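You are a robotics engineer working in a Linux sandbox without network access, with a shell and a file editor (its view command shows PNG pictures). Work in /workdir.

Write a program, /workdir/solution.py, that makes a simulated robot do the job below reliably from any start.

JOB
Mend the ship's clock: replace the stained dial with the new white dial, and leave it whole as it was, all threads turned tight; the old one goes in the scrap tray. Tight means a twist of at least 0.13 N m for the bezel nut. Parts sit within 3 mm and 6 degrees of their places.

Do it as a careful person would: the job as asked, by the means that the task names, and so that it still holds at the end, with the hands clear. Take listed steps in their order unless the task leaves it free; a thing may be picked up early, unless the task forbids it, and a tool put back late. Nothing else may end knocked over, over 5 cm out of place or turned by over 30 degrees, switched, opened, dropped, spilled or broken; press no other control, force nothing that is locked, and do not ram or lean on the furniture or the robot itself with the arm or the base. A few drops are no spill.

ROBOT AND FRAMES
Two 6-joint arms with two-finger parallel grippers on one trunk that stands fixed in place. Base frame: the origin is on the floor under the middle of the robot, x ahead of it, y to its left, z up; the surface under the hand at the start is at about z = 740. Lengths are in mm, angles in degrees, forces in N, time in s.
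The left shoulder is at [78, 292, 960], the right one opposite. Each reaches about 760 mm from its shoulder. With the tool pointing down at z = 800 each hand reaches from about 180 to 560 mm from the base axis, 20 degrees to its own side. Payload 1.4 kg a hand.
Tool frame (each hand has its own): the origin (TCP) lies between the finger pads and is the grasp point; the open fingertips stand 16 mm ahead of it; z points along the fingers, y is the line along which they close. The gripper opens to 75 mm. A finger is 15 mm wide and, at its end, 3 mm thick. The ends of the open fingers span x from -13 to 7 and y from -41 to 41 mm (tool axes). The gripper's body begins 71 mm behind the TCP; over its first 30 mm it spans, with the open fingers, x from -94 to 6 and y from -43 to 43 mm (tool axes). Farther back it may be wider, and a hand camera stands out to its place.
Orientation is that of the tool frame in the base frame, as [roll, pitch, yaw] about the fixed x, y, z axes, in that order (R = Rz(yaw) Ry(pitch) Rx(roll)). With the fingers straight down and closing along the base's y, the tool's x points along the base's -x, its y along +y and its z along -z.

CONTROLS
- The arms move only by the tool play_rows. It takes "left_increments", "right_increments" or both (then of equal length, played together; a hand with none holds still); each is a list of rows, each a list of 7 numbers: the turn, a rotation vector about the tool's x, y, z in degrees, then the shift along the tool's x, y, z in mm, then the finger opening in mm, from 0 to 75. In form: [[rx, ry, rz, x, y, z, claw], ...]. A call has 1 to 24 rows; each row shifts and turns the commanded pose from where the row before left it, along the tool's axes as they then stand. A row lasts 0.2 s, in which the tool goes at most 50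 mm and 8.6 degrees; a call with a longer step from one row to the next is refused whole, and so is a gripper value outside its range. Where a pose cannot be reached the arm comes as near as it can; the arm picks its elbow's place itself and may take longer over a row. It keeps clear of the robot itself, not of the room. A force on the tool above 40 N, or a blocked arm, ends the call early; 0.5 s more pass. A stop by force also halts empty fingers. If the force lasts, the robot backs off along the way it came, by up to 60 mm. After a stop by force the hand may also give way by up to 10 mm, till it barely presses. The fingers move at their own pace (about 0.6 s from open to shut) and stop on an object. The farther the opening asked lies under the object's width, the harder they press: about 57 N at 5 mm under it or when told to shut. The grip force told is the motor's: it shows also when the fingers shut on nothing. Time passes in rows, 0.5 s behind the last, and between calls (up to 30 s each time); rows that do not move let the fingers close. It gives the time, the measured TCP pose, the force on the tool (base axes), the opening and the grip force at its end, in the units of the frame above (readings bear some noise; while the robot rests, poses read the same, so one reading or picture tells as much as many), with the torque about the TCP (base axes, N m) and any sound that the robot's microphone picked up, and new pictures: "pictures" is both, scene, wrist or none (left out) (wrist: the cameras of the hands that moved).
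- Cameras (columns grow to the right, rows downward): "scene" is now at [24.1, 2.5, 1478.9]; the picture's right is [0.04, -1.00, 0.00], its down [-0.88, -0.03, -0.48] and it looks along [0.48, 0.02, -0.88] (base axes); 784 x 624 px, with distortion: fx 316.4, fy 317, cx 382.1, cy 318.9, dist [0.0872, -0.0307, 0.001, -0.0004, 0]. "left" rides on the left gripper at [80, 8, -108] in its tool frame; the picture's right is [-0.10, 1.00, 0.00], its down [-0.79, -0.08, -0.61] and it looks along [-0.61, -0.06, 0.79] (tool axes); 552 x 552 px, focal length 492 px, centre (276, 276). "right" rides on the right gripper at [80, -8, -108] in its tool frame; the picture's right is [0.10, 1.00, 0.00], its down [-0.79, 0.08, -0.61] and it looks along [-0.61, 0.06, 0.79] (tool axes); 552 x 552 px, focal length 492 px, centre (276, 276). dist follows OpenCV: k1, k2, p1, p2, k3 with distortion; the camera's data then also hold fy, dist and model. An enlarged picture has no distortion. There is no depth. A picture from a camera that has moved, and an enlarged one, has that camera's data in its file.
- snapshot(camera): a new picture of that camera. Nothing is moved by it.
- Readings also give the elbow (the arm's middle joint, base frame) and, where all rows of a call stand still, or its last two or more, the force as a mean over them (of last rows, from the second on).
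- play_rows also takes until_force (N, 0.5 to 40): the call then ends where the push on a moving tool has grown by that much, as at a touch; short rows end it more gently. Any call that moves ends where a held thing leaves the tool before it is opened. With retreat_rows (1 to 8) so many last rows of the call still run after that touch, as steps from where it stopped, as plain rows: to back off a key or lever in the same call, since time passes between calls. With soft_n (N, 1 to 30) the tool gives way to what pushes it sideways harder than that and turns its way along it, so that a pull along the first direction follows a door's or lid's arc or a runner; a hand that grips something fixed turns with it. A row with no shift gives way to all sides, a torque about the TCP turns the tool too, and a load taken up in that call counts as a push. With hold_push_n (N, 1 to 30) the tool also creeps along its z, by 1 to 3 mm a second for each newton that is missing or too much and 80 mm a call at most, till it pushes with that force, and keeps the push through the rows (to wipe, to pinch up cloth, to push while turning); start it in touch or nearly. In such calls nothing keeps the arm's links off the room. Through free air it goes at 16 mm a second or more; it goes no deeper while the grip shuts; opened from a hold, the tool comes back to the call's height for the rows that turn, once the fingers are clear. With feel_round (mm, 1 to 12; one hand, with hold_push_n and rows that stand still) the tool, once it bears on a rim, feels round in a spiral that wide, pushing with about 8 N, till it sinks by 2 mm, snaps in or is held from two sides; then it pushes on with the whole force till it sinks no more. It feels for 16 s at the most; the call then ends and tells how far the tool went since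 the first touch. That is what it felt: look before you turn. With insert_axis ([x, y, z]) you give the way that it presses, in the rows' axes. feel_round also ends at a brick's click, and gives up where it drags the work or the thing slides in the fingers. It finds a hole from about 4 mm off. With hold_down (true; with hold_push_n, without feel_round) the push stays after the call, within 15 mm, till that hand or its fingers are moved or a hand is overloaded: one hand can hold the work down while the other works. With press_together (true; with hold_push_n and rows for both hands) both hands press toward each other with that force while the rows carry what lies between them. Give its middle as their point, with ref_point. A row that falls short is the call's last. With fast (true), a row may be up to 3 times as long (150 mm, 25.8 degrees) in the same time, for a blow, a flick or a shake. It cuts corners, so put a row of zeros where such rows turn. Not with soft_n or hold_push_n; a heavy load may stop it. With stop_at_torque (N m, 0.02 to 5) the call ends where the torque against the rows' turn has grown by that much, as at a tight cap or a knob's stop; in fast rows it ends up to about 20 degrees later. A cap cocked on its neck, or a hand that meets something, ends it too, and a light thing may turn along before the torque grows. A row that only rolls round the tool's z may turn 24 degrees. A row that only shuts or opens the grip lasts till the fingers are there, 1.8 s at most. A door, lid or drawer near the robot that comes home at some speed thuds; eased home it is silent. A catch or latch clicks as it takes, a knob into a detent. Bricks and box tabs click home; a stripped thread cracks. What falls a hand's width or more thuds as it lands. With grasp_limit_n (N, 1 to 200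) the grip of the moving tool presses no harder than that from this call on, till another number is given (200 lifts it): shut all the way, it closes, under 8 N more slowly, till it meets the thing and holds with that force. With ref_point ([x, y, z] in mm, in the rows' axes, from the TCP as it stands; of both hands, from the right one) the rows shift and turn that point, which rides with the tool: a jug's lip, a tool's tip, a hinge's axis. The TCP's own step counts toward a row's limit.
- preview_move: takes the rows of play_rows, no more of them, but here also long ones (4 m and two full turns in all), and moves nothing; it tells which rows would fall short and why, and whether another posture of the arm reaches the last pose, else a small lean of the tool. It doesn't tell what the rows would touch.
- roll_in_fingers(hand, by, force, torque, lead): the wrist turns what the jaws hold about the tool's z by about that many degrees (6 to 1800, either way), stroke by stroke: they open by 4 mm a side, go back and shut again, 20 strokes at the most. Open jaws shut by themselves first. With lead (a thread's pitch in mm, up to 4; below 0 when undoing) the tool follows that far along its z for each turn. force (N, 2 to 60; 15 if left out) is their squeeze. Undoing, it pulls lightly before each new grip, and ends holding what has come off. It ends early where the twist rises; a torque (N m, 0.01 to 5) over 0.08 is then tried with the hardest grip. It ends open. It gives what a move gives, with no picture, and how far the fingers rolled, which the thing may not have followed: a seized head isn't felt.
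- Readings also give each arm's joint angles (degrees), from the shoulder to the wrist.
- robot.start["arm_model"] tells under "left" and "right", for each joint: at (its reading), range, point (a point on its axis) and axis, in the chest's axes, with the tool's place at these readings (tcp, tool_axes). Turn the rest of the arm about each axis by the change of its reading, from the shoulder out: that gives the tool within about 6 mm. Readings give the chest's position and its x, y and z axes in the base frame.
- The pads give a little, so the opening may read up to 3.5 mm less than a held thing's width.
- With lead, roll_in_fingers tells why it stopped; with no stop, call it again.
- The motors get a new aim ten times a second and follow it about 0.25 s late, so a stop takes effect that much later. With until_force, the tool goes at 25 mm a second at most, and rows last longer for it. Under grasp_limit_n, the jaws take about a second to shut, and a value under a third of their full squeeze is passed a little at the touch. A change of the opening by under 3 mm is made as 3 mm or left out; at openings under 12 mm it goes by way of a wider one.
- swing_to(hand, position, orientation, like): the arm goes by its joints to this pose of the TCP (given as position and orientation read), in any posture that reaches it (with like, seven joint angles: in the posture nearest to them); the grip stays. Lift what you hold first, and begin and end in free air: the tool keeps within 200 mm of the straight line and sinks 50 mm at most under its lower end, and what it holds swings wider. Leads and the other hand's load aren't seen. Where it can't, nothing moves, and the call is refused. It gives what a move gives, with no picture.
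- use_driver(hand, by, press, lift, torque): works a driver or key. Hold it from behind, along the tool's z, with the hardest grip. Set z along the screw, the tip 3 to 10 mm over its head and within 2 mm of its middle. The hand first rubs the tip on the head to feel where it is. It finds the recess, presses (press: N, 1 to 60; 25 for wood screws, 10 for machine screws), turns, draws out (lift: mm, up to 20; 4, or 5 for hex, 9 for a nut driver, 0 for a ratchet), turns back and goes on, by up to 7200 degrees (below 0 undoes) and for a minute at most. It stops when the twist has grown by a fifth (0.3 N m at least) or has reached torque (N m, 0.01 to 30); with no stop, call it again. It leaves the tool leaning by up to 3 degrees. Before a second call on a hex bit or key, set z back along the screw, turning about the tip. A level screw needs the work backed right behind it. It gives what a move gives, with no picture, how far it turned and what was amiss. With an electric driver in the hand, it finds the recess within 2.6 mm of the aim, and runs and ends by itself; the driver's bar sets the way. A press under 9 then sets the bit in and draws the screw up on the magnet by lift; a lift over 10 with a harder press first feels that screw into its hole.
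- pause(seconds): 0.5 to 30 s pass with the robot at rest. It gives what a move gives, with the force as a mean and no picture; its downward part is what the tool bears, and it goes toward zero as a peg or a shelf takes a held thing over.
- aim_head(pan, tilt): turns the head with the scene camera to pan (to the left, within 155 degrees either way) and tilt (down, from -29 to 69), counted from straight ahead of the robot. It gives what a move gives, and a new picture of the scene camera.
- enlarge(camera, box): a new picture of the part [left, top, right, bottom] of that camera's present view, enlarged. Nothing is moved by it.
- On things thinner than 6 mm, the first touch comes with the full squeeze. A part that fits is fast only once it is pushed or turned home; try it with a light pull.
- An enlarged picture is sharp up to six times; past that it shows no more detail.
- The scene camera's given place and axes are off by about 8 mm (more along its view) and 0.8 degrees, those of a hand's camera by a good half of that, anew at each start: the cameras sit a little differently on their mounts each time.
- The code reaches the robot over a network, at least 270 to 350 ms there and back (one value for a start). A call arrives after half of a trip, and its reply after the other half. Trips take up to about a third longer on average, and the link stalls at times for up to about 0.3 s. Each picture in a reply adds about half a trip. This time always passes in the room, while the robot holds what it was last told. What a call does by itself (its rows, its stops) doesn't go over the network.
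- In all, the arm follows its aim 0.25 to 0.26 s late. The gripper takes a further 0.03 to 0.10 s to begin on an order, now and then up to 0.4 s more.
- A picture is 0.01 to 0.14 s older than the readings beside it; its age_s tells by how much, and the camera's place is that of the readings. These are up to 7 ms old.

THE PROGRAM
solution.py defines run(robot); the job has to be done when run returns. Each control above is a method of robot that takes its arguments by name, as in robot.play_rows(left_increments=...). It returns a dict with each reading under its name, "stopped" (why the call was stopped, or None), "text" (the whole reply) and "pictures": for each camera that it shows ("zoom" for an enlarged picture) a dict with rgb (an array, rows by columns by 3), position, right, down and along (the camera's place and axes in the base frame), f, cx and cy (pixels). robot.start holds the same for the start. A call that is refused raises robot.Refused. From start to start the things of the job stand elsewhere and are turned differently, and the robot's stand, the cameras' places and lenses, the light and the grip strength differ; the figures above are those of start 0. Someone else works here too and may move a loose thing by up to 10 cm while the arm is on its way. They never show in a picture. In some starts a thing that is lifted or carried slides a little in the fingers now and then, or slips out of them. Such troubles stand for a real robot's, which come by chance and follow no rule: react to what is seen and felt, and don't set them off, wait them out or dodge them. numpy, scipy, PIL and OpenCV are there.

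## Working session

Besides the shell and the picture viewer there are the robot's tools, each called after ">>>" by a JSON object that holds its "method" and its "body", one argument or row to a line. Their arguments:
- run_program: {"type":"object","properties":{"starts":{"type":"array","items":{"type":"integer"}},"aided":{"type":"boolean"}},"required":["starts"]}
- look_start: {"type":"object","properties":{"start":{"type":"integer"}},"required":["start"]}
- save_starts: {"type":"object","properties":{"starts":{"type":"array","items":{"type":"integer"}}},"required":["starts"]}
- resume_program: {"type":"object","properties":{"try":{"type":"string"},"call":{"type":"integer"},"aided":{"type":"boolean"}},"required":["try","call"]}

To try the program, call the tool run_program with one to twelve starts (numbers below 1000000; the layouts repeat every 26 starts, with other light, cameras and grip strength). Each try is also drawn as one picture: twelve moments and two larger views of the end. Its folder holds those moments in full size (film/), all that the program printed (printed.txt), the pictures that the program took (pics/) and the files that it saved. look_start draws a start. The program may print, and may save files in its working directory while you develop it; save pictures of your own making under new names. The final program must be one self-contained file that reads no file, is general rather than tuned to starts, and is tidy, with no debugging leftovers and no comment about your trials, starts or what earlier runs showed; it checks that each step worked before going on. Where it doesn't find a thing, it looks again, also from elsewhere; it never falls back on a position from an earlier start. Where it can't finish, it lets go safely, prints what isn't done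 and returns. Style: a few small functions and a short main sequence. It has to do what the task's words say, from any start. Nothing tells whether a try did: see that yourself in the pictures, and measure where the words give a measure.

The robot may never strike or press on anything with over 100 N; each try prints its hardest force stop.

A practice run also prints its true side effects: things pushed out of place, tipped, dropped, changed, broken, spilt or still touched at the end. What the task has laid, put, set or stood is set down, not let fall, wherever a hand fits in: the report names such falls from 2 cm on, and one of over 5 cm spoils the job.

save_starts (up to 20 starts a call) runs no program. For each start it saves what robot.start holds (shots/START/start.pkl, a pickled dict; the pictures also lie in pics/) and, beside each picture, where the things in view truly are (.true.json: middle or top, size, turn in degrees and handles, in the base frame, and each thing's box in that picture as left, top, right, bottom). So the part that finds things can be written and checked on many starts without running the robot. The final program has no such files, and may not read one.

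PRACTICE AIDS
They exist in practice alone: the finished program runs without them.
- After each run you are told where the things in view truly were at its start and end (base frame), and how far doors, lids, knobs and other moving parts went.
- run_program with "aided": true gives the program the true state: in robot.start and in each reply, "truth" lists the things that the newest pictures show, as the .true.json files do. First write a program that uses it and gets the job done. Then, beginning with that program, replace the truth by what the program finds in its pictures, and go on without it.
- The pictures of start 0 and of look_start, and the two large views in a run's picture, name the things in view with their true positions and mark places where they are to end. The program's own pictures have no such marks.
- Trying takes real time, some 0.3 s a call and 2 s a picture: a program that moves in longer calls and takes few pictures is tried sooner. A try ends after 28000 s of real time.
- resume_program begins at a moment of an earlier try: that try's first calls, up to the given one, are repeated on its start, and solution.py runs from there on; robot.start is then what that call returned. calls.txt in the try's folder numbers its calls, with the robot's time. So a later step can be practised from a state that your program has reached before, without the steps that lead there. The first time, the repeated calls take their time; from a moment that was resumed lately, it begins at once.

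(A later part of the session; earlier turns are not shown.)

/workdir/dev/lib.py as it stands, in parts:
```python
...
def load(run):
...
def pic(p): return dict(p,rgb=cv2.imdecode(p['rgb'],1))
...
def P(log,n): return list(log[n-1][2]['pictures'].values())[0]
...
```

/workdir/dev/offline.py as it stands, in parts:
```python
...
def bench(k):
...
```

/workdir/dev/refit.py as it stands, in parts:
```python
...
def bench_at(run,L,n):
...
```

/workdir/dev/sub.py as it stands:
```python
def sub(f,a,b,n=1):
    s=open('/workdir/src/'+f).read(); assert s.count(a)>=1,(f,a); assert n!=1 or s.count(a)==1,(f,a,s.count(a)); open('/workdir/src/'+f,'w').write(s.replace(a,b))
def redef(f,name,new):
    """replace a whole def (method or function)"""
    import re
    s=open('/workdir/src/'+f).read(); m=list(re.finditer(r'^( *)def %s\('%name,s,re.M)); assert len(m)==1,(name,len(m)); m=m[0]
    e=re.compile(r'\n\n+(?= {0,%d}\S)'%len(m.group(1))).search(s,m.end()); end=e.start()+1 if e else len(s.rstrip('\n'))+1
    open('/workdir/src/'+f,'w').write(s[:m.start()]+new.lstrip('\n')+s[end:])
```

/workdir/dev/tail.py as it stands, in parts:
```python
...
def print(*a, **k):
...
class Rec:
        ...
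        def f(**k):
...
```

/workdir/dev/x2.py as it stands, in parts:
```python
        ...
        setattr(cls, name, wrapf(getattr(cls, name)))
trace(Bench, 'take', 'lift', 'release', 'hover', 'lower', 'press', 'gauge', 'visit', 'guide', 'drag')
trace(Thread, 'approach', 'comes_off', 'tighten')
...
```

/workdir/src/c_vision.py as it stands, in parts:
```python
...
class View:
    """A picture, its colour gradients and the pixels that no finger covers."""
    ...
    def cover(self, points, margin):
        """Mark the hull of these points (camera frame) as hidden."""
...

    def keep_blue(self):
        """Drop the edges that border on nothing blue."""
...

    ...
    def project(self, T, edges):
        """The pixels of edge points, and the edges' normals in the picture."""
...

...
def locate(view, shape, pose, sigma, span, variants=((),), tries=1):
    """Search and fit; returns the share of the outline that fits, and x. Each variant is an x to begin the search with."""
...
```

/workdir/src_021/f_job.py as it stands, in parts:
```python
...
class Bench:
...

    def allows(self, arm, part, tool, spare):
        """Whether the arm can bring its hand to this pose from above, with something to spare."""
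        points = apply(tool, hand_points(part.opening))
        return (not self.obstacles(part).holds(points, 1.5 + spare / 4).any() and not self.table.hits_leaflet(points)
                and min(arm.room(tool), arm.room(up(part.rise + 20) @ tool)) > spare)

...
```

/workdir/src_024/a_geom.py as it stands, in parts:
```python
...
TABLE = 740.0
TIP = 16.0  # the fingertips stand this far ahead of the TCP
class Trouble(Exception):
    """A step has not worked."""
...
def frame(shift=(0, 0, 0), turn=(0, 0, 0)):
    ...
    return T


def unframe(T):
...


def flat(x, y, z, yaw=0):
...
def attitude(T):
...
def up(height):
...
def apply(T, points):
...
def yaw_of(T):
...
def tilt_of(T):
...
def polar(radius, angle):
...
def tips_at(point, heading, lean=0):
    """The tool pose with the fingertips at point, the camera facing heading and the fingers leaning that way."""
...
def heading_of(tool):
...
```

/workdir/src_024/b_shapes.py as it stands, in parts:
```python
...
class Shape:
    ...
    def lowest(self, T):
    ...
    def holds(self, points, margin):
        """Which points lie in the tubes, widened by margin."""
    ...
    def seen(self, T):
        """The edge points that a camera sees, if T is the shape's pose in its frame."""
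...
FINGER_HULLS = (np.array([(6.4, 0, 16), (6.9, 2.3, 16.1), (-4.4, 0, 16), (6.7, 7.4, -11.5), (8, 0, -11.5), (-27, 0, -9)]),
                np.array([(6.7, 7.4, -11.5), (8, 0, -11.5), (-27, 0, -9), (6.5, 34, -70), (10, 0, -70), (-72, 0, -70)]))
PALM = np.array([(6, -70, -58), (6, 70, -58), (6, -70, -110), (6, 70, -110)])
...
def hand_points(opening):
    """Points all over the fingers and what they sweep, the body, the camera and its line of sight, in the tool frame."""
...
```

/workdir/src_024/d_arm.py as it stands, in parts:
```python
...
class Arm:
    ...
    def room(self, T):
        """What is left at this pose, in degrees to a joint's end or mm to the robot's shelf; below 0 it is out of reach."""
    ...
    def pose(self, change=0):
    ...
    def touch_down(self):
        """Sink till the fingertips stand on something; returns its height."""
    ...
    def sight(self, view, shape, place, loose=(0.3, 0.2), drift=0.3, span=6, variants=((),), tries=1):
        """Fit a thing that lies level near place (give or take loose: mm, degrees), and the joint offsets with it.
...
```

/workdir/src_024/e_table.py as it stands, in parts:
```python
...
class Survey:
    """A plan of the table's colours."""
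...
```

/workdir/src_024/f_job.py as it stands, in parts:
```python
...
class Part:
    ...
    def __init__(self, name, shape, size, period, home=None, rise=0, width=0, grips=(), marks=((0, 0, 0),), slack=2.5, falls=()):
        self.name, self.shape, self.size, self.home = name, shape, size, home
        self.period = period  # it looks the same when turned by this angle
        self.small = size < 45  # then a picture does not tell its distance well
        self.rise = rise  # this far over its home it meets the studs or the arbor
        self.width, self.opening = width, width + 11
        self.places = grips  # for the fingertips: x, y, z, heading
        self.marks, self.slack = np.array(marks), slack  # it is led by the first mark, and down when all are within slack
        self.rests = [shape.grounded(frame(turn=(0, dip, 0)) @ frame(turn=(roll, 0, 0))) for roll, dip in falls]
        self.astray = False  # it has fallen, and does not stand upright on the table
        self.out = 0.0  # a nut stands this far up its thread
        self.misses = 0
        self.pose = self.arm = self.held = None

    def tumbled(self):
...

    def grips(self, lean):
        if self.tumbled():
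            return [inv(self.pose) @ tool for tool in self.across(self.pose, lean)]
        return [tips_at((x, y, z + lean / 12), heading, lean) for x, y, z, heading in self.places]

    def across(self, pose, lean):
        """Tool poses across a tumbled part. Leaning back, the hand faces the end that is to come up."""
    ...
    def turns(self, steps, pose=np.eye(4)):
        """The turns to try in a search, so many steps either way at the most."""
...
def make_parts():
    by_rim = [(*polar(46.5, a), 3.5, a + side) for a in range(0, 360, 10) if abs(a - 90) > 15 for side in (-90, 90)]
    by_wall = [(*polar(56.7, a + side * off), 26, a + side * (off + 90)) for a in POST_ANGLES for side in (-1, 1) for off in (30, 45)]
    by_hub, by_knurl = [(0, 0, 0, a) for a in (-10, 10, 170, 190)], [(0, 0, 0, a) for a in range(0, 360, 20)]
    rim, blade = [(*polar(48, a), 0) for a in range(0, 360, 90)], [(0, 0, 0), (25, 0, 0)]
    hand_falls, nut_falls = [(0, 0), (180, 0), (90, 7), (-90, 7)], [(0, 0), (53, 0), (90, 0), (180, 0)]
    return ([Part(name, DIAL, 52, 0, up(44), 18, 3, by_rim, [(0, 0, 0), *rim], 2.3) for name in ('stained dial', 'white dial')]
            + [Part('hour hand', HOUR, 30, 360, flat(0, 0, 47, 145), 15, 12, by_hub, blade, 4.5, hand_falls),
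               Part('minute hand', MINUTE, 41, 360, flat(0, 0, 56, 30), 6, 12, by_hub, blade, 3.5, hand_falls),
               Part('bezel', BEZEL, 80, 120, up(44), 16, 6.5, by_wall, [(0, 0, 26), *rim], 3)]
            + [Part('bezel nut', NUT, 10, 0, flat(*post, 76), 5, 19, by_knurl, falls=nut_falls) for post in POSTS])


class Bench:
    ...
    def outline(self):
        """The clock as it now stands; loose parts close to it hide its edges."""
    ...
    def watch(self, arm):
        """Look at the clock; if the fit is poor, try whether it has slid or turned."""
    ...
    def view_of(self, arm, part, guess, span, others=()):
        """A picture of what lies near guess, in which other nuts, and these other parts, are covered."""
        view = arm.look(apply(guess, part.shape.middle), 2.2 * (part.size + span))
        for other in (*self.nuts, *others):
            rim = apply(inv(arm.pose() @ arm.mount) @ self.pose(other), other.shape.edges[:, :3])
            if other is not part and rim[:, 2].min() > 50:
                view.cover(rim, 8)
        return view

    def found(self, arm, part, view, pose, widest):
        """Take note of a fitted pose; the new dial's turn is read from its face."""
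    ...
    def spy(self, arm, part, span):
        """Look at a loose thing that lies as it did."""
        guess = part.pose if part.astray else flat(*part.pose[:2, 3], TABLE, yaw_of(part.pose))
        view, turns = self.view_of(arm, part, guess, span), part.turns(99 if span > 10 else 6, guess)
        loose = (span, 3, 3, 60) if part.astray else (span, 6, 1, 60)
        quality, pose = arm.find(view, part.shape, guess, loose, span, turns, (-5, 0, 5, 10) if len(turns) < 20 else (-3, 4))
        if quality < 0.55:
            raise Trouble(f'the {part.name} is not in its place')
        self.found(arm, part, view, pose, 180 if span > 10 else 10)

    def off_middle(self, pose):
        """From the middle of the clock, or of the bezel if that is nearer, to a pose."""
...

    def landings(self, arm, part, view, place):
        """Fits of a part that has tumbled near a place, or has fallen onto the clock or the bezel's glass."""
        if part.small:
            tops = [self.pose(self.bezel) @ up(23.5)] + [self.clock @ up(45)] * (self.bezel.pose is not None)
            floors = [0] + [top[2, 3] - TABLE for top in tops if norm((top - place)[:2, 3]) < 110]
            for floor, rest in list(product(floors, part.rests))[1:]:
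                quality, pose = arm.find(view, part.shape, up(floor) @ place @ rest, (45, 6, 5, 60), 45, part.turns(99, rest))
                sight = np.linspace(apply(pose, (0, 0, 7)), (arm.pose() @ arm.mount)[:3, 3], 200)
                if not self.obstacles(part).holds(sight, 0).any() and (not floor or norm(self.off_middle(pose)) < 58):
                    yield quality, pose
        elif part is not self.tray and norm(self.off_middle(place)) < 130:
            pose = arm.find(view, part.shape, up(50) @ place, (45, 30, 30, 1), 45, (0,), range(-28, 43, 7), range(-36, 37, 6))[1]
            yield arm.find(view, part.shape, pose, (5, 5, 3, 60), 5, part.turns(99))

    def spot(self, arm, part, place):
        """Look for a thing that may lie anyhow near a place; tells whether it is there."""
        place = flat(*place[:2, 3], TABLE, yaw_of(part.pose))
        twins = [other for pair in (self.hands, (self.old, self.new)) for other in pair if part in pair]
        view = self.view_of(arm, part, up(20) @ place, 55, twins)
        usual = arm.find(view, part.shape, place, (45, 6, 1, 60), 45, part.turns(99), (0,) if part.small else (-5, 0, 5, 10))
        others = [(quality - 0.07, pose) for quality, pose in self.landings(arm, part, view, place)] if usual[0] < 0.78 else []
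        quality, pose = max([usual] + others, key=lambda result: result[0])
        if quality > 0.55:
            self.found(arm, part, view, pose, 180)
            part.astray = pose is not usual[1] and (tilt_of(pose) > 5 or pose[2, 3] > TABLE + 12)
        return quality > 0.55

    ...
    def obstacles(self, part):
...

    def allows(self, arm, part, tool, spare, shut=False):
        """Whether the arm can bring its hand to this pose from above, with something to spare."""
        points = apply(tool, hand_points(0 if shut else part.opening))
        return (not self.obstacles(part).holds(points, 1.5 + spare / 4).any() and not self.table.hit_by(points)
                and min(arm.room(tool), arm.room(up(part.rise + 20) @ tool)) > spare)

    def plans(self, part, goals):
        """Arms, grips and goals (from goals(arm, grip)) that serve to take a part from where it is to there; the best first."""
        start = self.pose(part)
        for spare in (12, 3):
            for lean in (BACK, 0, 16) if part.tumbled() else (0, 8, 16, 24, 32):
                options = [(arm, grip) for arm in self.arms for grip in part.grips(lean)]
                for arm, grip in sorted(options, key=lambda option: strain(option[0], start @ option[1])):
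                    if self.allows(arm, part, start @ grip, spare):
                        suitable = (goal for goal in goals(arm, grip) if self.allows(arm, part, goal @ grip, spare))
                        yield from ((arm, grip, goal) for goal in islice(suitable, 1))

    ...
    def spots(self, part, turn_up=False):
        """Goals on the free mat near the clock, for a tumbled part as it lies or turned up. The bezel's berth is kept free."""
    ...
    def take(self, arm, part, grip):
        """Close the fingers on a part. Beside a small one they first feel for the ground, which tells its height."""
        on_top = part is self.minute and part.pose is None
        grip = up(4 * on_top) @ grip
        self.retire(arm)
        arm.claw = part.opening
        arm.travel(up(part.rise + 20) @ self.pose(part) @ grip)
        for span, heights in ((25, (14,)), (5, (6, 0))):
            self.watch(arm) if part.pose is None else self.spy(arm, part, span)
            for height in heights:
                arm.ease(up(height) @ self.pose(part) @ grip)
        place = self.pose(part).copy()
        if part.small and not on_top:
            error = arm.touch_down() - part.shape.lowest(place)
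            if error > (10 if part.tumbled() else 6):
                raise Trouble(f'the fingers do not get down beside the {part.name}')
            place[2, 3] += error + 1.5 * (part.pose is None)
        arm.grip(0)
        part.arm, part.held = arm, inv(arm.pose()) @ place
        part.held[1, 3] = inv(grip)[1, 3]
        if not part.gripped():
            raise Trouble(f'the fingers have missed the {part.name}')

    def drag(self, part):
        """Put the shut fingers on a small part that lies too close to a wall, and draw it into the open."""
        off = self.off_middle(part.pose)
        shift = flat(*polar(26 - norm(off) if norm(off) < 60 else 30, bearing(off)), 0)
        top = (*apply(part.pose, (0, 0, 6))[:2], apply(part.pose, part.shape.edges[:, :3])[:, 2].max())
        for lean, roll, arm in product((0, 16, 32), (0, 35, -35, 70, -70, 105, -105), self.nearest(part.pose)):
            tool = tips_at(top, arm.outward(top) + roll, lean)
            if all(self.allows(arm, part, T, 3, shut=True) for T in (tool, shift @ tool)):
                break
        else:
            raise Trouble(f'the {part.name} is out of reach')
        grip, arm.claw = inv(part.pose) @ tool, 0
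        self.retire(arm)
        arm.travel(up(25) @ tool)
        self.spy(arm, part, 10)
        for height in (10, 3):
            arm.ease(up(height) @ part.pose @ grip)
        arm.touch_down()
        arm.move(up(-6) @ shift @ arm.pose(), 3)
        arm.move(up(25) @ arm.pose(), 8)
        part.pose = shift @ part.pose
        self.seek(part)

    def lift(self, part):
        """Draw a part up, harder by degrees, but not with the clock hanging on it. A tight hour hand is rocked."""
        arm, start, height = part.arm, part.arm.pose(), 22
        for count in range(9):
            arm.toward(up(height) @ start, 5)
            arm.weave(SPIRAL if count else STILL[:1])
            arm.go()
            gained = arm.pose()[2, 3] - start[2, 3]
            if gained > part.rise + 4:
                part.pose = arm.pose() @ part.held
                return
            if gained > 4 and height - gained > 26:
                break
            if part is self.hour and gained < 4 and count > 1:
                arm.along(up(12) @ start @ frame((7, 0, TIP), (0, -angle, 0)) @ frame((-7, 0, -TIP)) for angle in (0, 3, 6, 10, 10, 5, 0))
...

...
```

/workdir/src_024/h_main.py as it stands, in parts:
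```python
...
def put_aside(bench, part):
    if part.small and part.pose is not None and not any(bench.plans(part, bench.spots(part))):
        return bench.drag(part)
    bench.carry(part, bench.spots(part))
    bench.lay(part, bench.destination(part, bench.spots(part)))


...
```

```bash
cd /workdir && python - <<'E'
exec(open('dev/sub.py').read())
import re
redef('d_arm.py','find','''
    def find(self, view, part, guess, loose, span, turns, heights=(0,), tilts=(0,)):
        """Fit a part near guess, give or take loose: mm sideways, mm in height, degrees of tilt and degrees of turn.

        Returns the fit's quality and the part's pose.
        """
        def moved(x):
            turn, lie = flat(0, 0, 0, x[0]), attitude(guess)
            return frame(guess[:3, 3] + x[1:4], (*x[4:], 0)) @ (turn @ lie if part.small else lie @ turn)
        eye = inv(self.pose() @ self.mount)
        quality, x = locate(view, part.shape, lambda x: eye @ moved(x), np.array(loose)[[3, 0, 0, 1, 2, 2]], span,
                            list(product(turns, [0], [0], heights, tilts, tilts)), 4)
        return quality, moved(x)
''')
sub('f_job.py','arm.find(view, part.shape,','arm.find(view, part,',0)
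sub('f_job.py',"""        self.width, self.opening = width, width + 11
""","""        self.width = width
""")
sub('f_job.py',"""    def grips(self, lean):
        if self.tumbled():
            return [inv(self.pose) @ tool for tool in self.across(self.pose, lean)]
        return [tips_at((x, y, z + lean / 12), heading, lean) for x, y, z, heading in self.places]
""","""    def hemmed_in(self):
        return self.small and self.astray and not self.tumbled()

    @property
    def opening(self):
        return self.width + (7 if self.hemmed_in() else 11)

    def grips(self, lean):
        if self.tumbled():
            tools = self.across(self.pose, lean)
        elif self.hemmed_in():
            tools = (tips_at(self.pose[:3, 3] + (*polar(ahead, heading), 1 + lean / 12), heading, lean)
                     for heading in range(0, 360, 15) for ahead in (0, 3, -2))
        else:
            return [tips_at((x, y, z + lean / 12), heading, lean) for x, y, z, heading in self.places]
        return [inv(self.pose) @ tool for tool in tools]
""")
sub('f_job.py',"[(0, 0), (180, 0), (90, 7), (-90, 7)], [(0, 0), (53","[(0, 0), (0, -14), (0, 15), (180, 0), (90, 7), (-90, 7)], [(0, 0), (53")
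sub('f_job.py',"""                view.cover(rim, 8)
        return view""","""                view.cover(rim, 8)
        if part in self.hands and part.arm is None:
            view.keep_blue()
        return view""")
sub('f_job.py',"""                sight = np.linspace(apply(pose, (0, 0, 7)), (arm.pose() @ arm.mount)[:3, 3], 200)
                if not self.obstacles(part).holds(sight, 0).any() and (not floor or norm(self.off_middle(pose)) < 58):
""","""                if self.in_sight(arm, part, pose) and (not floor or norm(self.off_middle(pose)) < 58):
""")
sub('f_job.py',"""    def landings(self""","""    def in_sight(self, arm, part, pose):
        \"\"\"Whether the camera could see some of a part at this pose.\"\"\"
        rays = np.linspace(apply(pose, part.marks + (0, 0, 7)), (arm.pose() @ arm.mount)[:3, 3], 200)
        return (~self.obstacles(part).holds(rays, 0).any(0)).mean() >= 0.5

    def landings(self""")
sub('f_job.py',"""        others = [(quality - 0.07, pose) for quality, pose in self.landings(arm, part, view, place)] if usual[0] < 0.78 else []
""","""        usual = usual[0] * self.in_sight(arm, part, usual[1]), usual[1]
        others = [(quality - 0.07, pose) for quality, pose in self.landings(arm, part, view, place)] if usual[0] < 0.78 else []
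""")
sub('f_job.py',"min(arm.room(tool), arm.room(up(part.rise + 20) @ tool)) > spare)","min(arm.room(tool), arm.room(up(part.rise + 20) @ tool)) > max(1, spare))")
sub('f_job.py',"        for spare in (12, 3):\n","        for spare in (12, 3, -3):\n")
sub('f_job.py',"def allows(self, arm, part, tool, spare, shut=False):","def allows(self, arm, part, tool, spare):")
sub('f_job.py',"hand_points(0 if shut else part.opening)","hand_points(part.opening)")
s=open('src/f_job.py').read(); a=s.index('    def drag('); b=s.index('    def lift('); open('src/f_job.py','w').write(s[:a]+s[b:])
sub('h_main.py',"""    if part.small and part.pose is not None and not any(bench.plans(part, bench.spots(part))):
        return bench.drag(part)
""","")
sub('f_job.py',"""            error = arm.touch_down() - part.shape.lowest(place)
            if error > (10 if part.tumbled() else 6):
                raise Trouble(f'the fingers do not get down beside the {part.name}')
            place[2, 3] += error + 1.5 * (part.pose is None)
""","""            error = arm.touch_down() - (part.shape.lowest(place) if part.tumbled() else place[2, 3])
            if error > (10 if part.tumbled() else 6):
                raise Trouble(f'the fingers do not get down beside the {part.name}')
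            place[2, 3] += max(error, -4 if part.hemmed_in() else -99) + 1.5 * (part.pose is None)
""")
E
sed -i "s/, 'guide', 'drag')/, 'guide')/" dev/x2.py
cat > dev/spot.py <<'E'
exec(open('dev/refit.py').read())
import time
def case(run,n,name,shift=(0,0),plan=True):
    L=load(run); st,log,F=L; b=bench_at(run,L,n+1); part=next(p for p in b.parts if p.name==name)
    S=pickle.load(open(f'runs/{run}/states.pkl','rb')); S=S[max(x for x in S if x<n)][1]
    b.table=Survey.__new__(Survey); vars(b.table).update(S['table']); b.berth=None
    side=log[n-1][1]['camera']; arm=next(a for a in b.arms if a.side==side)
    # offset from the last whole picture
    m=max(k for k in range(n) if side in log[k-1][2]['pictures'] and any(len(f['x'])==9 for f in F if f['n']==k))
    a2=next(a for a in bench_at(run,L,m+1).arms if a.side==side); v,_=view_of(L,m)
    tr=[x for x in log[n-1][2]['truth'] if x['name']==name][0]
    part.pose=flat(*(np.array(tr['centre'][:2])+shift),TABLE)
    q,b.clock,arm.offset=a2.sight(v,b.outline(),b.clock,(.3,.2),2,15,tries=1)
    def look(point=None,size=0):
        v=View(pic(P(log,n)))
        margin = int(2 + 2 * v.f / arm.lens.f)
        for sign in (-1, 1):
            for hull in FINGER_HULLS: v.cover(apply(inv(arm.mount), (hull + [0, arm.width / 2, 0]) * [1, sign, 1]), margin)
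        v.cover(apply(inv(arm.mount), PALM), margin); return v
    arm.look=look; qs=[]
    f0=arm.find
    def find(*a,**k):
        r=f0(*a,**k); qs.append('%.2f'%r[0]); return r
    arm.find=find; t=time.time()
    ok=b.spot(arm,part,part.pose); T=part.pose
    print(run,n,name,'clock q %.2f'%q,ok,'astray' if part.astray else '','in clock',apply(inv(b.clock),T[:3,3]),'base',T[:3,3],'yaw %.0f tilt %.0f'%(yaw_of(T),tilt_of(T)),'| true',tr['centre'],tr['yaw'],tr['tilt'],' '.join(qs),'%.0fs'%(time.time()-t))
    if ok and plan:
        t=time.time(); ps=list(islice(b.plans(part,b.spots(part)),3))
        for a,g,goal in ps: tool=T@g; print('    ',a.side,'head %.0f lean %.0f'%(heading_of(tool),180-tilt_of(tool)),'tip-part',apply(tool,(0,0,TIP))-T[:3,3])
        print('     plans',len(ps),'%.0fs'%(time.time()-t))
    return b,arm,part
if __name__=='__main__':
    for c in (('024_start0',136,'minute hand'),('024_start0',175,'minute hand'),('024_start0',245,'hour hand'),('024_start11',136,'minute hand'),('024_start20',173,'minute hand'),('024_start20',428,'hour hand'),('024_start0',554,'stained dial'),('024_start0',556,'stained dial'),('024_start20',752,'stained dial'),('024_start20',754,'stained dial')):
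        case(*c)
E
python dev/spot.py
```

```text
024_start0 136 minute hand clock q 0.89 True astray in clock [ 32.54 -62.87   4.49] base [306.69  62.82 744.49] yaw -70 tilt 15 | true [338.0, 56.0, 799.0] -77.0 0 0.62 0.49 0.72 0.60 0.46 0.51 0.28 0.33 0.42 0.27 0.51 0.51 6s
     plans 0 5s
024_start0 175 minute hand clock q 0.87 True astray in clock [-13.22 -29.18  58.38] base [352.41  96.72 798.38] yaw -20 tilt 91 | true [342.0, 74.0, 795.0] -62.0 16 0.46 0.44 0.31 0.47 0.40 0.38 0.34 0.35 0.24 0.34 0.39 0.64 6s
     right head -215 lean 16 tip-part [ 1.46  6.52 -4.77]
     right head -215 lean 16 tip-part [ 1.46  6.52 -4.77]
     right head -200 lean 16 tip-part [ 1.04  5.47 -4.77]
     plans 3 0s
024_start0 245 hour hand clock q 0.87 False  in clock [-6.97 19.82  0.  ] base [397.  76. 740.] yaw 0 tilt 0 | true [397.0, 76.0, 790.0] -165.0 0 0.34 0.32 0.45 0.43 0.35 0.29 0.24 0.28 0.28 0.23 0.27 0.20 5s
024_start11 136 minute hand clock q 0.89 True astray in clock [-24.51  14.93  50.58] base [325.23  78.65 790.58] yaw -44 tilt 89 | true [338.0, 62.0, 789.0] -66.0 0 0.43 0.57 0.37 0.47 0.57 0.31 0.46 0.48 0.27 0.46 0.67 0.24 6s
     plans 0 0s
024_start20 173 minute hand clock q 0.88 False  in clock [ 24.12 -12.71   0.  ] base [449.  48. 740.] yaw 0 tilt 0 | true [449.0, 48.0, 794.0] -54.0 13 0.68 0.78 0.55 0.70 0.46 0.66 0.60 0.35 0.44 0.39 0.44 0.47 5s
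024_start20 428 hour hand clock q 0.88 False  in clock [8.95 5.93 0.  ] base [444.  71. 740.] yaw 0 tilt 0 | true [444.0, 71.0, 790.0] 9.0 0 0.36 0.38 0.41 0.40 0.34 0.31 0.41 0.37 0.31 0.23 0.39 0.53 6s
024_start0 554 stained dial clock q 0.70 False  in clock [ 28.6 -39.9   0. ] base [331.  61. 740.] yaw 0 tilt 0 | true [331.0, 61.0, 810.0] -113.0 27 0.21 0.45 0.43 5s
024_start0 556 stained dial clock q 0.70 False  in clock [ 28.6 -39.9   0. ] base [331.  61. 740.] yaw 0 tilt 0 | true [331.0, 61.0, 810.0] -113.0 27 0.00 0.00 0.00 3s
024_start20 752 stained dial clock q 0.63 False  in clock [-14.92  21.38   0.  ] base [427.  98. 740.] yaw 0 tilt 0 | true [427.0, 98.0, 800.0] -44.0 17 0.32 0.51 0.57 6s
024_start20 754 stained dial clock q 0.63 False  in clock [-14.92  21.38   0.  ] base [427.  98. 740.] yaw 0 tilt 0 | true [427.0, 98.0, 800.0] -44.0 17 0.26 0.34 0.38 8s
```

```bash
cd /workdir && cat > dev/spot_dbg.py <<'E'
src=open('dev/spot.py').read().split("if __name__")[0]; exec(src)
b,arm,part=case('024_start0',245,'hour hand',plan=False)
L=load('024_start0'); st,log,F=L
for f in F:
    if f['n']==245: print(f['q'],f['x'],unframe(f['T0']))
print(unframe(inv(arm.pose()@arm.mount)@flat(397,76,785)), arm.offset, arm.q, [p.pose is not None and p.pose[:3,3] for p in b.hands])
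v=b.view_of(arm,part,part.pose,55,b.hands)
im=v.rgb[...,::-1].copy(); im[v.free==0]//=3; g=np.clip(np.sqrt((v.gx**2+v.gy**2).sum(2))*1500,0,255).astype(np.uint8)
E=b.outline().seen(inv(arm.pose()@arm.mount)@b.clock)
for u in v.project(inv(arm.pose()@arm.mount)@b.clock,E)[0]: cv2.circle(im,(int(u[0]),int(u[1])),1,(255,0,255),-1)
cv2.imwrite('tmp/a.png',np.hstack([im,cv2.cvtColor(g,cv2.COLOR_GRAY2BGR)]))
E
python dev/spot_dbg.py
```

```text
024_start0 245 hour hand clock q 0.87 False  in clock [-6.97 19.82  0.  ] base [397.  76. 740.] yaw 0 tilt 0 | true [397.0, 76.0, 790.0] -165.0 0 0.34 0.32 0.45 0.43 0.35 0.29 0.24 0.28 0.28 0.23 0.27 0.20 6s
0.4283685054996271 [-159.88  -20.99  -19.97    0.73   -0.02    0.04] [  10.75  -89.08  266.92 -110.35  -82.98  -37.57]
0.5021613052374122 [ -0.2  -21.81 -19.1    1.49  -1.15  -0.91] [ 10.89 -82.44 260.84  39.91 -31.41  69.36]
0.6016069856480954 [-170.42   40.92   28.48    0.96   -0.44    0.02] [ 10.85 -84.23 262.48 -32.32 -72.79  20.92]
0.6110318185049354 [ 3.56  9.57 36.64  0.38  0.76 -0.08] [ 10.85 -84.23 262.48 116.92  25.97  90.39]
0.928576848844261 [ -1.45 -39.03  -4.62  -3.03  -0.33   0.01] [  11.47  -55.83  236.46 -110.35  -82.98  -37.57]
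0.7210607423888188 [  7.28 -39.01  -4.58  -3.17  -0.43  -0.07] [ 11.62 -49.27 230.44  39.91 -31.41  69.36]
0.5913366403227448 [-173.97    9.12   36.74   -4.13    1.     -0.29] [ 11.58 -51.05 232.08 -32.32 -72.79  20.92]
0.7781577047179803 [ 9.41  6.12 37.41 -6.19 -0.95 -0.88] [ 11.58 -51.05 232.08 116.92  25.97  90.39]
[  11.98  -27.97  172.8  -130.73  -61.12  -20.85] [ 0.76 -1.62  2.36 -3.23 -0.86  0.73] [34.11 45.5  74.97 61.93 90.71 -0.27] [array([397.,  76., 740.]), array([333.31,  78.22, 784.41])]
```

View /workdir/tmp/a.png

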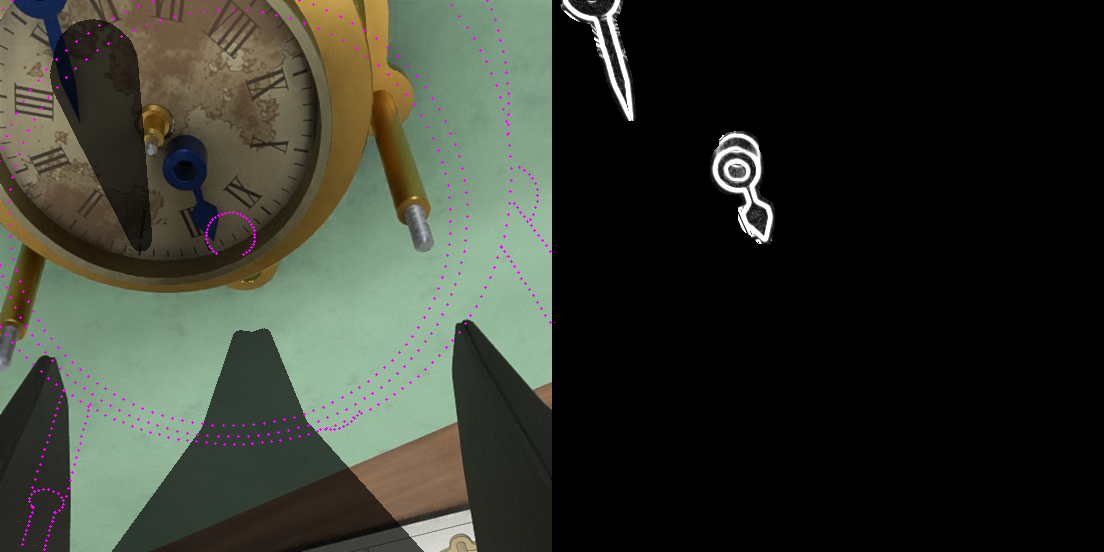

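```bash
cd /workdir && sed -i 's/bench_at(run,L,n+1)/bench_at(run,L,n)/; s/bench_at(run,L,m+1)/bench_at(run,L,m)/' dev/spot.py && python dev/spot.py
```

```text
024_start0 136 minute hand clock q 0.89 True astray in clock [ 22.86 -41.53  50.09] base [329.95  65.7  790.09] yaw -49 tilt 1 | true [338.0, 56.0, 799.0] -77.0 0 0.44 0.61 0.40 0.45 0.67 0.71 0.90 0.67 0.85 0.87 0.56 0.49 5s
     left head -60 lean 0 tip-part [ 1.5 -2.6  1. ]
     left head -75 lean 0 tip-part [ 0.78 -2.9   1.  ]
     left head -75 lean 0 tip-part [-0. -0.  1.]
     plans 3 0s
024_start0 175 minute hand clock q 0.87 True astray in clock [  8.   -42.59  48.57] base [333.21  80.55 788.57] yaw -33 tilt 16 | true [342.0, 74.0, 795.0] -62.0 16 0.51 0.50 0.63 0.50 0.55 0.49 0.62 0.46 0.87 0.54 0.58 0.45 5s
     left head -90 lean 0 tip-part [-0. -3.  1.]
     left head -90 lean 0 tip-part [-0.  0.  1.]
     left head -90 lean 0 tip-part [-0.  2.  1.]
     plans 3 0s
024_start0 245 hour hand clock q 0.87 True astray in clock [-2.82 11.97 41.9 ] base [388.26  74.45 781.9 ] yaw -23 tilt 0 | true [397.0, 76.0, 790.0] -165.0 0 0.44 0.47 0.41 0.51 0.44 0.51 0.93 0.86 0.83 0.70 0.41 0.39 5s
     plans 0 5s
024_start11 136 minute hand clock q 0.89 True astray in clock [-11.62  18.49  42.26] base [333.9   68.48 782.26] yaw -39 tilt 3 | true [338.0, 62.0, 789.0] -66.0 0 0.60 0.79 0.62 0.71 0.63 0.64 0.89 0.71 0.81 0.71 0.63 0.68 5s
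     plans 0 5s
024_start20 173 minute hand clock q 0.88 True astray in clock [  9.76 -10.61  48.23] base [436.92  56.04 788.23] yaw -23 tilt 16 | true [449.0, 48.0, 794.0] -54.0 13 0.43 0.48 0.51 0.43 0.48 0.61 0.63 0.79 0.52 0.76 0.50 0.69 5s
     left head -60 lean 0 tip-part [ 1.5 -2.6  1. ]
     left head -75 lean 0 tip-part [ 0. -0.  1.]
     left head -75 lean 0 tip-part [ 0.78 -2.9   1.  ]
     plans 3 0s
024_start20 428 hour hand clock q 0.88 True astray in clock [33.02  7.21 42.94] base [466.23  61.67 782.94] yaw 155 tilt 3 | true [444.0, 71.0, 790.0] 9.0 0 0.45 0.43 0.46 0.43 0.63 0.41 0.97 0.63 0.92 0.73 0.60 0.52 4s
     plans 0 5s
024_start0 554 stained dial clock q 0.70 True astray in clock [ 27.71 -40.02  62.29] base [331.18  61.88 802.29] yaw 2 tilt 28 | true [331.0, 61.0, 810.0] -113.0 27 0.22 0.66 0.66 6s
     right head 63 lean 28 tip-part [-38.21  17.91  19.84]
     right head 73 lean 28 tip-part [-41.87  11.16  17.24]
     right head 83 lean 28 tip-part [-44.23   4.03  14.21]
     plans 3 0s
024_start0 556 stained dial clock q 0.70 True astray in clock [ 27.77 -40.23  62.5 ] base [330.97  61.9  802.5 ] yaw 2 tilt 28 | true [331.0, 61.0, 810.0] -113.0 27 0.25 0.72 0.72 7s
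     right head 63 lean 28 tip-part [-38.21  17.93  19.82]
     right head 73 lean 28 tip-part [-41.87  11.18  17.23]
     right head 83 lean 28 tip-part [-44.23   4.04  14.2 ]
     plans 3 0s
024_start20 752 stained dial clock q 0.63 True astray in clock [-8.67 19.48 55.11] base [431.74  93.5  795.11] yaw 0 tilt 17 | true [427.0, 98.0, 800.0] -44.0 17 0.31 0.94 0.94 6s
     left head -21 lean 17 tip-part [15.96 42.8  -9.39]
     left head -41 lean 17 tip-part [-30.05 -33.04  13.4 ]
     left head -51 lean 17 tip-part [-35.77 -27.59  11.58]
     plans 3 0s
024_start20 754 stained dial clock q 0.63 True astray in clock [-8.03 19.06 54.99] base [432.12  92.84 794.99] yaw 0 tilt 18 | true [427.0, 98.0, 800.0] -44.0 17 0.32 0.92 0.92 5s
     left head -21 lean 18 tip-part [15.97 42.72 -9.72]
     left head -41 lean 18 tip-part [-30.07 -32.94  13.62]
     left head -51 lean 18 tip-part [-35.78 -27.5   11.74]
     plans 3 0s
```

```bash
cd /workdir && python - <<'E'
exec(open('dev/sub.py').read())
redef('f_job.py','landings','''
    def landings(self, arm, part, view, place):
        """Fits of a part that has tumbled near a place, or has fallen onto the clock or the bezel's glass."""
        if part.small:
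            tops = [self.pose(self.bezel) @ up(23.5)] + [self.clock @ up(45.5)] * (self.bezel.pose is not None)
            floors = [0] + [top[2, 3] - TABLE for top in tops if norm((top - place)[:2, 3]) < 110]
            for floor, rest in list(product(floors, part.rests))[1:]:
                quality, pose = arm.find(view, part, up(floor) @ place @ rest, (45, 6, 5, 60), 45, part.turns(99, rest))
                sight, sunk = (arm.pose() @ arm.mount - pose)[:3, 3], floor and max(0, TABLE + floor - part.shape.lowest(pose))
                pose = frame(sight * sunk / sight[2]) @ pose
                if self.in_sight(arm, part, pose) and (not floor or norm(self.off_middle(pose)) < 58):
                    yield quality, pose
        elif part is not self.tray and norm(self.off_middle(place)) < 130:
            pose = place
            for span in (45, 20):
                guess = flat(*pose[:2, 3], TABLE + 50, yaw_of(place))
                pose = arm.find(view, part, guess, (45, 30, 30, 1), span, (0,), range(-28, 43, 7), range(-36, 37, 6))[1]
            yield arm.find(view, part, pose, (5, 5, 3, 60), 5, part.turns(99))
''')
sub('f_job.py',"loose = (span, 3, 3, 60) if part.astray","loose = (span, 1 if part.small else 3, 3, 60) if part.astray")
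sub('f_job.py',"if error > (10 if part.tumbled() else 6):","if error > (11 if part.astray else 6):")
sub('f_job.py',"""            self.watch(arm) if part.pose is None else self.spy(arm, part, span)
""","""            if part.pose is None or (part.small and norm((part.pose - self.clock)[:2, 3]) < 60):
                self.watch(arm)
            if part.pose is not None:
                self.spy(arm, part, span)
""")
E
cat >> dev/spot.py <<'E'
    for sh in ((30,20),(-30,25),(-25,-30),(35,-20)):
        for c in (('024_start0',554,'stained dial'),('024_start0',556,'stained dial'),('024_start20',752,'stained dial')): case(*c,shift=sh,plan=False)
E
python dev/spot.py | cut -c1-200
```

```text
024_start0 136 minute hand clock q 0.89 True astray in clock [ 22.83 -41.58  50.19] base [329.91  65.75 790.19] yaw -49 tilt 1 | true [338.0, 56.0, 799.0] -77.0 0 0.44 0.61 0.40 0.45 0.67 0.71 0.90 0.
     left head -60 lean 0 tip-part [ 1.5 -2.6  1. ]
     left head -75 lean 0 tip-part [ 0.78 -2.9   1.  ]
     left head -75 lean 0 tip-part [-0. -0.  1.]
     plans 3 0s
024_start0 175 minute hand clock q 0.87 True astray in clock [  6.78 -47.63  54.98] base [328.78  83.23 794.98] yaw -33 tilt 16 | true [342.0, 74.0, 795.0] -62.0 16 0.51 0.50 0.63 0.50 0.55 0.49 0.62 
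     left head -45 lean 0 tip-part [ 2.12 -2.12  1.  ]
     left head -45 lean 0 tip-part [-0.  0.  1.]
     left head -45 lean 0 tip-part [-1.41  1.41  1.  ]
     plans 3 0s
024_start0 245 hour hand clock q 0.87 True astray in clock [-3.67 10.2  45.61] base [386.84  75.81 785.61] yaw -23 tilt 0 | true [397.0, 76.0, 790.0] -165.0 0 0.44 0.47 0.41 0.51 0.44 0.51 0.93 0.86 0
     left head -15 lean 0 tip-part [ 2.9  -0.78  1.  ]
     left head 0 lean 0 tip-part [3. 0. 1.]
     left head 0 lean 0 tip-part [0. 0. 1.]
     plans 3 0s
024_start11 136 minute hand clock q 0.89 True astray in clock [-13.79  17.82  45.98] base [332.38  70.16 785.98] yaw -39 tilt 3 | true [338.0, 62.0, 789.0] -66.0 0 0.60 0.79 0.62 0.71 0.63 0.64 0.89 0
     left head -90 lean 0 tip-part [0. 2. 1.]
     right head 60 lean 0 tip-part [-1.   -1.73  1.  ]
     left head -105 lean 0 tip-part [0. 0. 1.]
     plans 3 0s
024_start20 173 minute hand clock q 0.88 True astray in clock [  9.67 -10.58  48.37] base [436.85  56.11 788.37] yaw -23 tilt 16 | true [449.0, 48.0, 794.0] -54.0 13 0.43 0.48 0.51 0.43 0.48 0.61 0.65
     left head -60 lean 0 tip-part [ 1.5 -2.6  1. ]
     left head -75 lean 0 tip-part [ 0. -0.  1.]
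     left head -75 lean 0 tip-part [ 0.78 -2.9   1.  ]
     plans 3 0s
024_start20 428 hour hand clock q 0.88 True astray in clock [30.28  7.56 46.  ] base [463.92  63.18 786.  ] yaw 155 tilt 3 | true [444.0, 71.0, 790.0] 9.0 0 0.45 0.43 0.46 0.43 0.63 0.41 0.97 0.63 0.9
     left head -15 lean 16 tip-part [-1.93  0.52  2.33]
     left head -15 lean 16 tip-part [ 0.   -0.    2.33]
     left head 0 lean 16 tip-part [-2.   -0.    2.33]
     plans 3 1s
024_start0 554 stained dial clock q 0.70 True astray in clock [ 27.71 -40.02  62.29] base [331.18  61.88 802.29] yaw 2 tilt 28 | true [331.0, 61.0, 810.0] -113.0 27 0.22 0.66 0.67 0.66 7s
     right head 63 lean 28 tip-part [-38.22  17.9   19.84]
     right head 73 lean 28 tip-part [-41.87  11.15  17.24]
     right head 83 lean 28 tip-part [-44.23   4.02  14.2 ]
     plans 3 0s
024_start0 556 stained dial clock q 0.70 True astray in clock [ 27.77 -40.23  62.5 ] base [330.97  61.9  802.5 ] yaw 2 tilt 28 | true [331.0, 61.0, 810.0] -113.0 27 0.25 0.72 0.72 0.72 8s
     right head 63 lean 28 tip-part [-38.21  17.93  19.82]
     right head 73 lean 28 tip-part [-41.87  11.18  17.23]
     right head 83 lean 28 tip-part [-44.23   4.04  14.2 ]
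     plans 3 0s
024_start20 752 stained dial clock q 0.63 True astray in clock [-8.67 19.48 55.11] base [431.74  93.5  795.11] yaw 0 tilt 17 | true [427.0, 98.0, 800.0] -44.0 17 0.31 0.94 0.94 0.94 8s
     left head -21 lean 17 tip-part [15.96 42.8  -9.39]
     left head -41 lean 17 tip-part [-30.05 -33.04  13.4 ]
     left head -51 lean 17 tip-part [-35.77 -27.59  11.58]
     plans 3 0s
024_start20 754 stained dial clock q 0.63 True astray in clock [-8.03 19.06 54.99] base [432.12  92.84 794.99] yaw 0 tilt 18 | true [427.0, 98.0, 800.0] -44.0 17 0.32 0.92 0.92 0.92 8s
     left head -21 lean 18 tip-part [15.97 42.72 -9.72]
     left head -41 lean 18 tip-part [-30.07 -32.94  13.62]
     left head -51 lean 18 tip-part [-35.78 -27.5   11.74]
     plans 3 0s
024_start0 554 stained dial clock q 0.70 False  in clock [ -0.16 -18.16   0.  ] base [361.  81. 740.] yaw 0 tilt 0 | true [331.0, 61.0, 810.0] -113.0 27 0.21 0.40 0.57 0.59 7s
024_start0 556 stained dial clock q 0.70 True astray in clock [ 27.78 -40.21  62.51] base [330.98  61.88 802.51] yaw 2 tilt 28 | true [331.0, 61.0, 810.0] -113.0 27 0.25 0.43 0.60 0.72 9s
024_start20 752 stained dial clock q 0.62 True astray in clock [-8.67 19.48 55.11] base [431.74  93.5  795.11] yaw 0 tilt 17 | true [427.0, 98.0, 800.0] -44.0 17 0.37 0.54 0.94 0.94 8s
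024_start0 554 stained dial clock q 0.70 False  in clock [ 14.88 -76.46   0.  ] base [301.  86. 740.] yaw 0 tilt 0 | true [331.0, 61.0, 810.0] -113.0 27 0.24 0.38 0.45 0.54 9s
024_start0 556 stained dial clock q 0.70 False  in clock [ 14.88 -76.46   0.  ] base [301.  86. 740.] yaw 0 tilt 0 | true [331.0, 61.0, 810.0] -113.0 27 0.20 0.37 0.48 0.50 9s
024_start20 752 stained dial clock q 0.63 False  in clock [-52.95  30.28   0.  ] base [397. 123. 740.] yaw 0 tilt 0 | true [427.0, 98.0, 800.0] -44.0 17 0.26 0.32 0.43 0.43 8s
024_start0 554 stained dial clock q 0.70 True astray in clock [ 27.74 -39.99  62.34] base [331.19  61.84 802.34] yaw 2 tilt 28 | true [331.0, 61.0, 810.0] -113.0 27 0.29 0.54 0.55 0.66 7s
024_start0 556 stained dial clock q 0.70 True astray in clock [ 27.94 -40.25  62.19] base [330.89  61.74 802.19] yaw 2 tilt 28 | true [331.0, 61.0, 810.0] -113.0 27 0.27 0.57 0.51 0.72 8s
024_start20 752 stained dial clock q 0.62 True astray in clock [-8.67 19.48 55.11] base [431.74  93.5  795.11] yaw 0 tilt 17 | true [427.0, 98.0, 800.0] -44.0 17 0.38 0.61 0.94 0.94 8s
024_start0 554 stained dial clock q 0.70 False  in clock [35.96 -0.27  0.  ] base [366.  41. 740.] yaw 0 tilt 0 | true [331.0, 61.0, 810.0] -113.0 27 0.24 0.51 0.58 0.61 6s
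024_start0 556 stained dial clock q 0.70 True astray in clock [ 27.97 -40.24  62.1 ] base [330.89  61.71 802.1 ] yaw 2 tilt 28 | true [331.0, 61.0, 810.0] -113.0 27 0.30 0.41 0.51 0.72 7s
024_start20 752 stained dial clock q 0.63 True astray in clock [-8.67 19.48 55.11] base [431.74  93.5  795.11] yaw 0 tilt 17 | true [427.0, 98.0, 800.0] -44.0 17 0.30 0.48 0.94 0.94 7s
```

```bash
cd /workdir && python - <<'E'
exec(open('dev/sub.py').read())
sub('f_job.py',"""            pose = place
            for span in (45, 20):
                guess = flat(*pose[:2, 3], TABLE + 50, yaw_of(place))
                pose = arm.find(view, part, guess, (45, 30, 30, 1), span, (0,), range(-28, 43, 7), range(-36, 37, 6))[1]
            yield arm.find(view, part, pose, (5, 5, 3, 60), 5, part.turns(99))
""","""            for shift in [(0, 0)] + [polar(35, a) for a in range(0, 360, 60)]:
                guess = frame((*shift, 50)) @ place
                pose = arm.find(view, part, guess, (45, 30, 30, 1), 25, (0,), range(-21, 36, 7), range(-36, 37, 6))[1]
                yield arm.find(view, part, pose, (5, 5, 3, 60), 5, part.turns(99))
""")
s=open('dev/spot.py').read(); a=s.index("    for c in (('024_start0',136"); b=s.index("    for sh in"); open('dev/spot2.py','w').write(s[:a]+s[b:])
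E
python dev/spot2.py | cut -c1-250 | sed 's/in clock.*base//'
```

```text
024_start0 554 stained dial clock q 0.70 False   [361.  81. 740.] yaw 0 tilt 0 | true [331.0, 61.0, 810.0] -113.0 27 0.21 0.44 0.49 0.41 0.41 0.41 0.35 0.32 0.29 0.44 0.43 0.54 0.56 0.48 0.49 18s
024_start0 556 stained dial clock q 0.70 False   [361.  81. 740.] yaw 0 tilt 0 | true [331.0, 61.0, 810.0] -113.0 27 0.25 0.34 0.36 0.35 0.35 0.33 0.31 0.26 0.25 0.48 0.61 0.54 0.53 0.40 0.43 17s
024_start20 752 stained dial clock q 0.62 True astray  [431.74  93.5  795.11] yaw 0 tilt 17 | true [427.0, 98.0, 800.0] -44.0 17 0.37 0.41 0.46 0.28 0.34 0.89 0.85 0.35 0.31 0.43 0.41 0.94 0.94 0.49 0.49 19s
024_start0 554 stained dial clock q 0.70 True astray  [331.19  61.85 802.38] yaw 2 tilt 28 | true [331.0, 61.0, 810.0] -113.0 27 0.24 0.31 0.35 0.44 0.47 0.29 0.32 0.28 0.31 0.24 0.30 0.30 0.30 0.66 0.66 17s
024_start0 556 stained dial clock q 0.70 True astray  [330.99  61.86 802.57] yaw 2 tilt 28 | true [331.0, 61.0, 810.0] -113.0 27 0.20 0.27 0.27 0.45 0.49 0.30 0.29 0.29 0.33 0.35 0.23 0.37 0.41 0.74 0.72 18s
024_start20 752 stained dial clock q 0.63 True astray  [431.74  93.49 795.11] yaw 0 tilt 17 | true [427.0, 98.0, 800.0] -44.0 17 0.26 0.35 0.35 0.57 0.94 0.30 0.33 0.27 0.29 0.25 0.29 0.32 0.37 0.94 0.94 18s
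024_start0 554 stained dial clock q 0.70 True astray  [331.19  61.85 802.34] yaw 2 tilt 28 | true [331.0, 61.0, 810.0] -113.0 27 0.29 0.50 0.53 0.47 0.48 0.69 0.66 0.35 0.32 0.40 0.37 0.35 0.34 0.41 0.37 19s
024_start0 556 stained dial clock q 0.70 True astray  [330.98  61.88 802.56] yaw 2 tilt 28 | true [331.0, 61.0, 810.0] -113.0 27 0.27 0.49 0.48 0.43 0.51 0.74 0.72 0.37 0.40 0.33 0.37 0.39 0.39 0.38 0.45 19s
024_start20 752 stained dial clock q 0.62 True astray  [431.74  93.5  795.11] yaw 0 tilt 17 | true [427.0, 98.0, 800.0] -44.0 17 0.38 0.33 0.33 0.55 0.53 0.94 0.94 0.37 0.31 0.33 0.37 0.30 0.37 0.39 0.38 19s
024_start0 554 stained dial clock q 0.70 True astray  [331.25  61.78 802.2 ] yaw 2 tilt 28 | true [331.0, 61.0, 810.0] -113.0 27 0.24 0.43 0.44 0.40 0.50 0.35 0.35 0.39 0.42 0.51 0.66 0.47 0.47 0.38 0.51 18s
024_start0 556 stained dial clock q 0.70 False   [366.  41. 740.] yaw 0 tilt 0 | true [331.0, 61.0, 810.0] -113.0 27 0.30 0.40 0.49 0.35 0.41 0.40 0.41 0.43 0.42 0.41 0.43 0.46 0.48 0.45 0.48 19s
024_start20 752 stained dial clock q 0.63 True astray  [431.74  93.5  795.11] yaw 0 tilt 17 | true [427.0, 98.0, 800.0] -44.0 17 0.30 0.46 0.47 0.39 0.40 0.34 0.34 0.59 0.59 0.94 0.94 0.40 0.33 0.32 0.33 18s
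```

```bash
cd /workdir && python - <<'E'
exec(open('dev/sub.py').read())
sub('f_job.py',"yield arm.find(view, part, pose, (5, 5, 3, 60), 5, part.turns(99))","yield arm.find(view, part, pose, (10, 10, 8, 60), 12, part.turns(99), (-8, 0, 8), (-7, 0, 7))")
E
python dev/spot2.py | cut -c1-250 | sed 's/in clock.*base//' | cut -c1-100; for r in runs/02[01]_*; do echo $r $(grep -m1 "STEP 4" $r/log.txt | cut -c1-20) $(tail -1 $r/log.txt | cut -c1-30) $(stat -c %y $r/log.txt | cut -c12-19); done
```

```text
024_start0 554 stained dial clock q 0.70 True astray  [392.14  86.31 796.09] yaw 16 tilt 55 | true [
024_start0 556 stained dial clock q 0.70 False   [361.  81. 740.] yaw 0 tilt 0 | true [331.0, 61.0, 
024_start20 752 stained dial clock q 0.62 True astray  [431.74  93.5  795.11] yaw 0 tilt 17 | true [
024_start0 554 stained dial clock q 0.70 True astray  [331.19  61.85 802.38] yaw 2 tilt 28 | true [3
024_start0 556 stained dial clock q 0.70 True astray  [330.99  61.87 802.58] yaw 2 tilt 28 | true [3
024_start20 752 stained dial clock q 0.63 True astray  [431.74  93.5  795.11] yaw 0 tilt 17 | true [
024_start0 554 stained dial clock q 0.70 True astray  [331.19  61.85 802.35] yaw 2 tilt 28 | true [3
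024_start0 556 stained dial clock q 0.70 True astray  [330.98  61.88 802.57] yaw 2 tilt 28 | true [3
024_start20 752 stained dial clock q 0.62 True astray  [431.74  93.5  795.11] yaw 0 tilt 17 | true [
024_start0 554 stained dial clock q 0.70 True astray  [380.84  27.15 759.77] yaw 12 tilt 53 | true [
024_start0 556 stained dial clock q 0.70 False   [366.  41. 740.] yaw 0 tilt 0 | true [331.0, 61.0, 
024_start20 752 stained dial clock q 0.63 True astray  [431.74  93.5  795.11] yaw 0 tilt 17 | true [
runs/020_start0 [117 344s 1268r] STE [460 1068s 3305r] end 14:23:56
runs/020_start11 [130 364s 1323r] STE [680 1475s 4707r] end 14:47:49
runs/020_start16 [136 382s 1457r] STE [585 1329s 4111r] end 14:37:20
runs/020_start3 [122 364s 1400r] STE [562 1175s 3581r] end 14:28:32
runs/020_start6 [141 392s 1472r] STE [596 1366s 4200r] end 14:39:21
runs/020_start8 [117 349s 1301r] STE [305 716s 2393r] end 14:08:43
runs/021_start1 [128 389s 1132r] STE [515 1244s 3967r] end 16:25:44
runs/021_start17 [139 402s 1102r] STE [684 1717s 6999r] end 17:16:16
runs/021_start3 [278 560s 1079r] end 15:37:35
runs/021_start4 [119 361s 985r] STEP [510 1291s 4164r] end 16:29:00
runs/021_start6 [155 428s 1138r] STE [655 1678s 6715r] end 17:11:54
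runs/021_start8 [118 354s 1004r] STE [511 1301s 4551r] end 16:35:51
```

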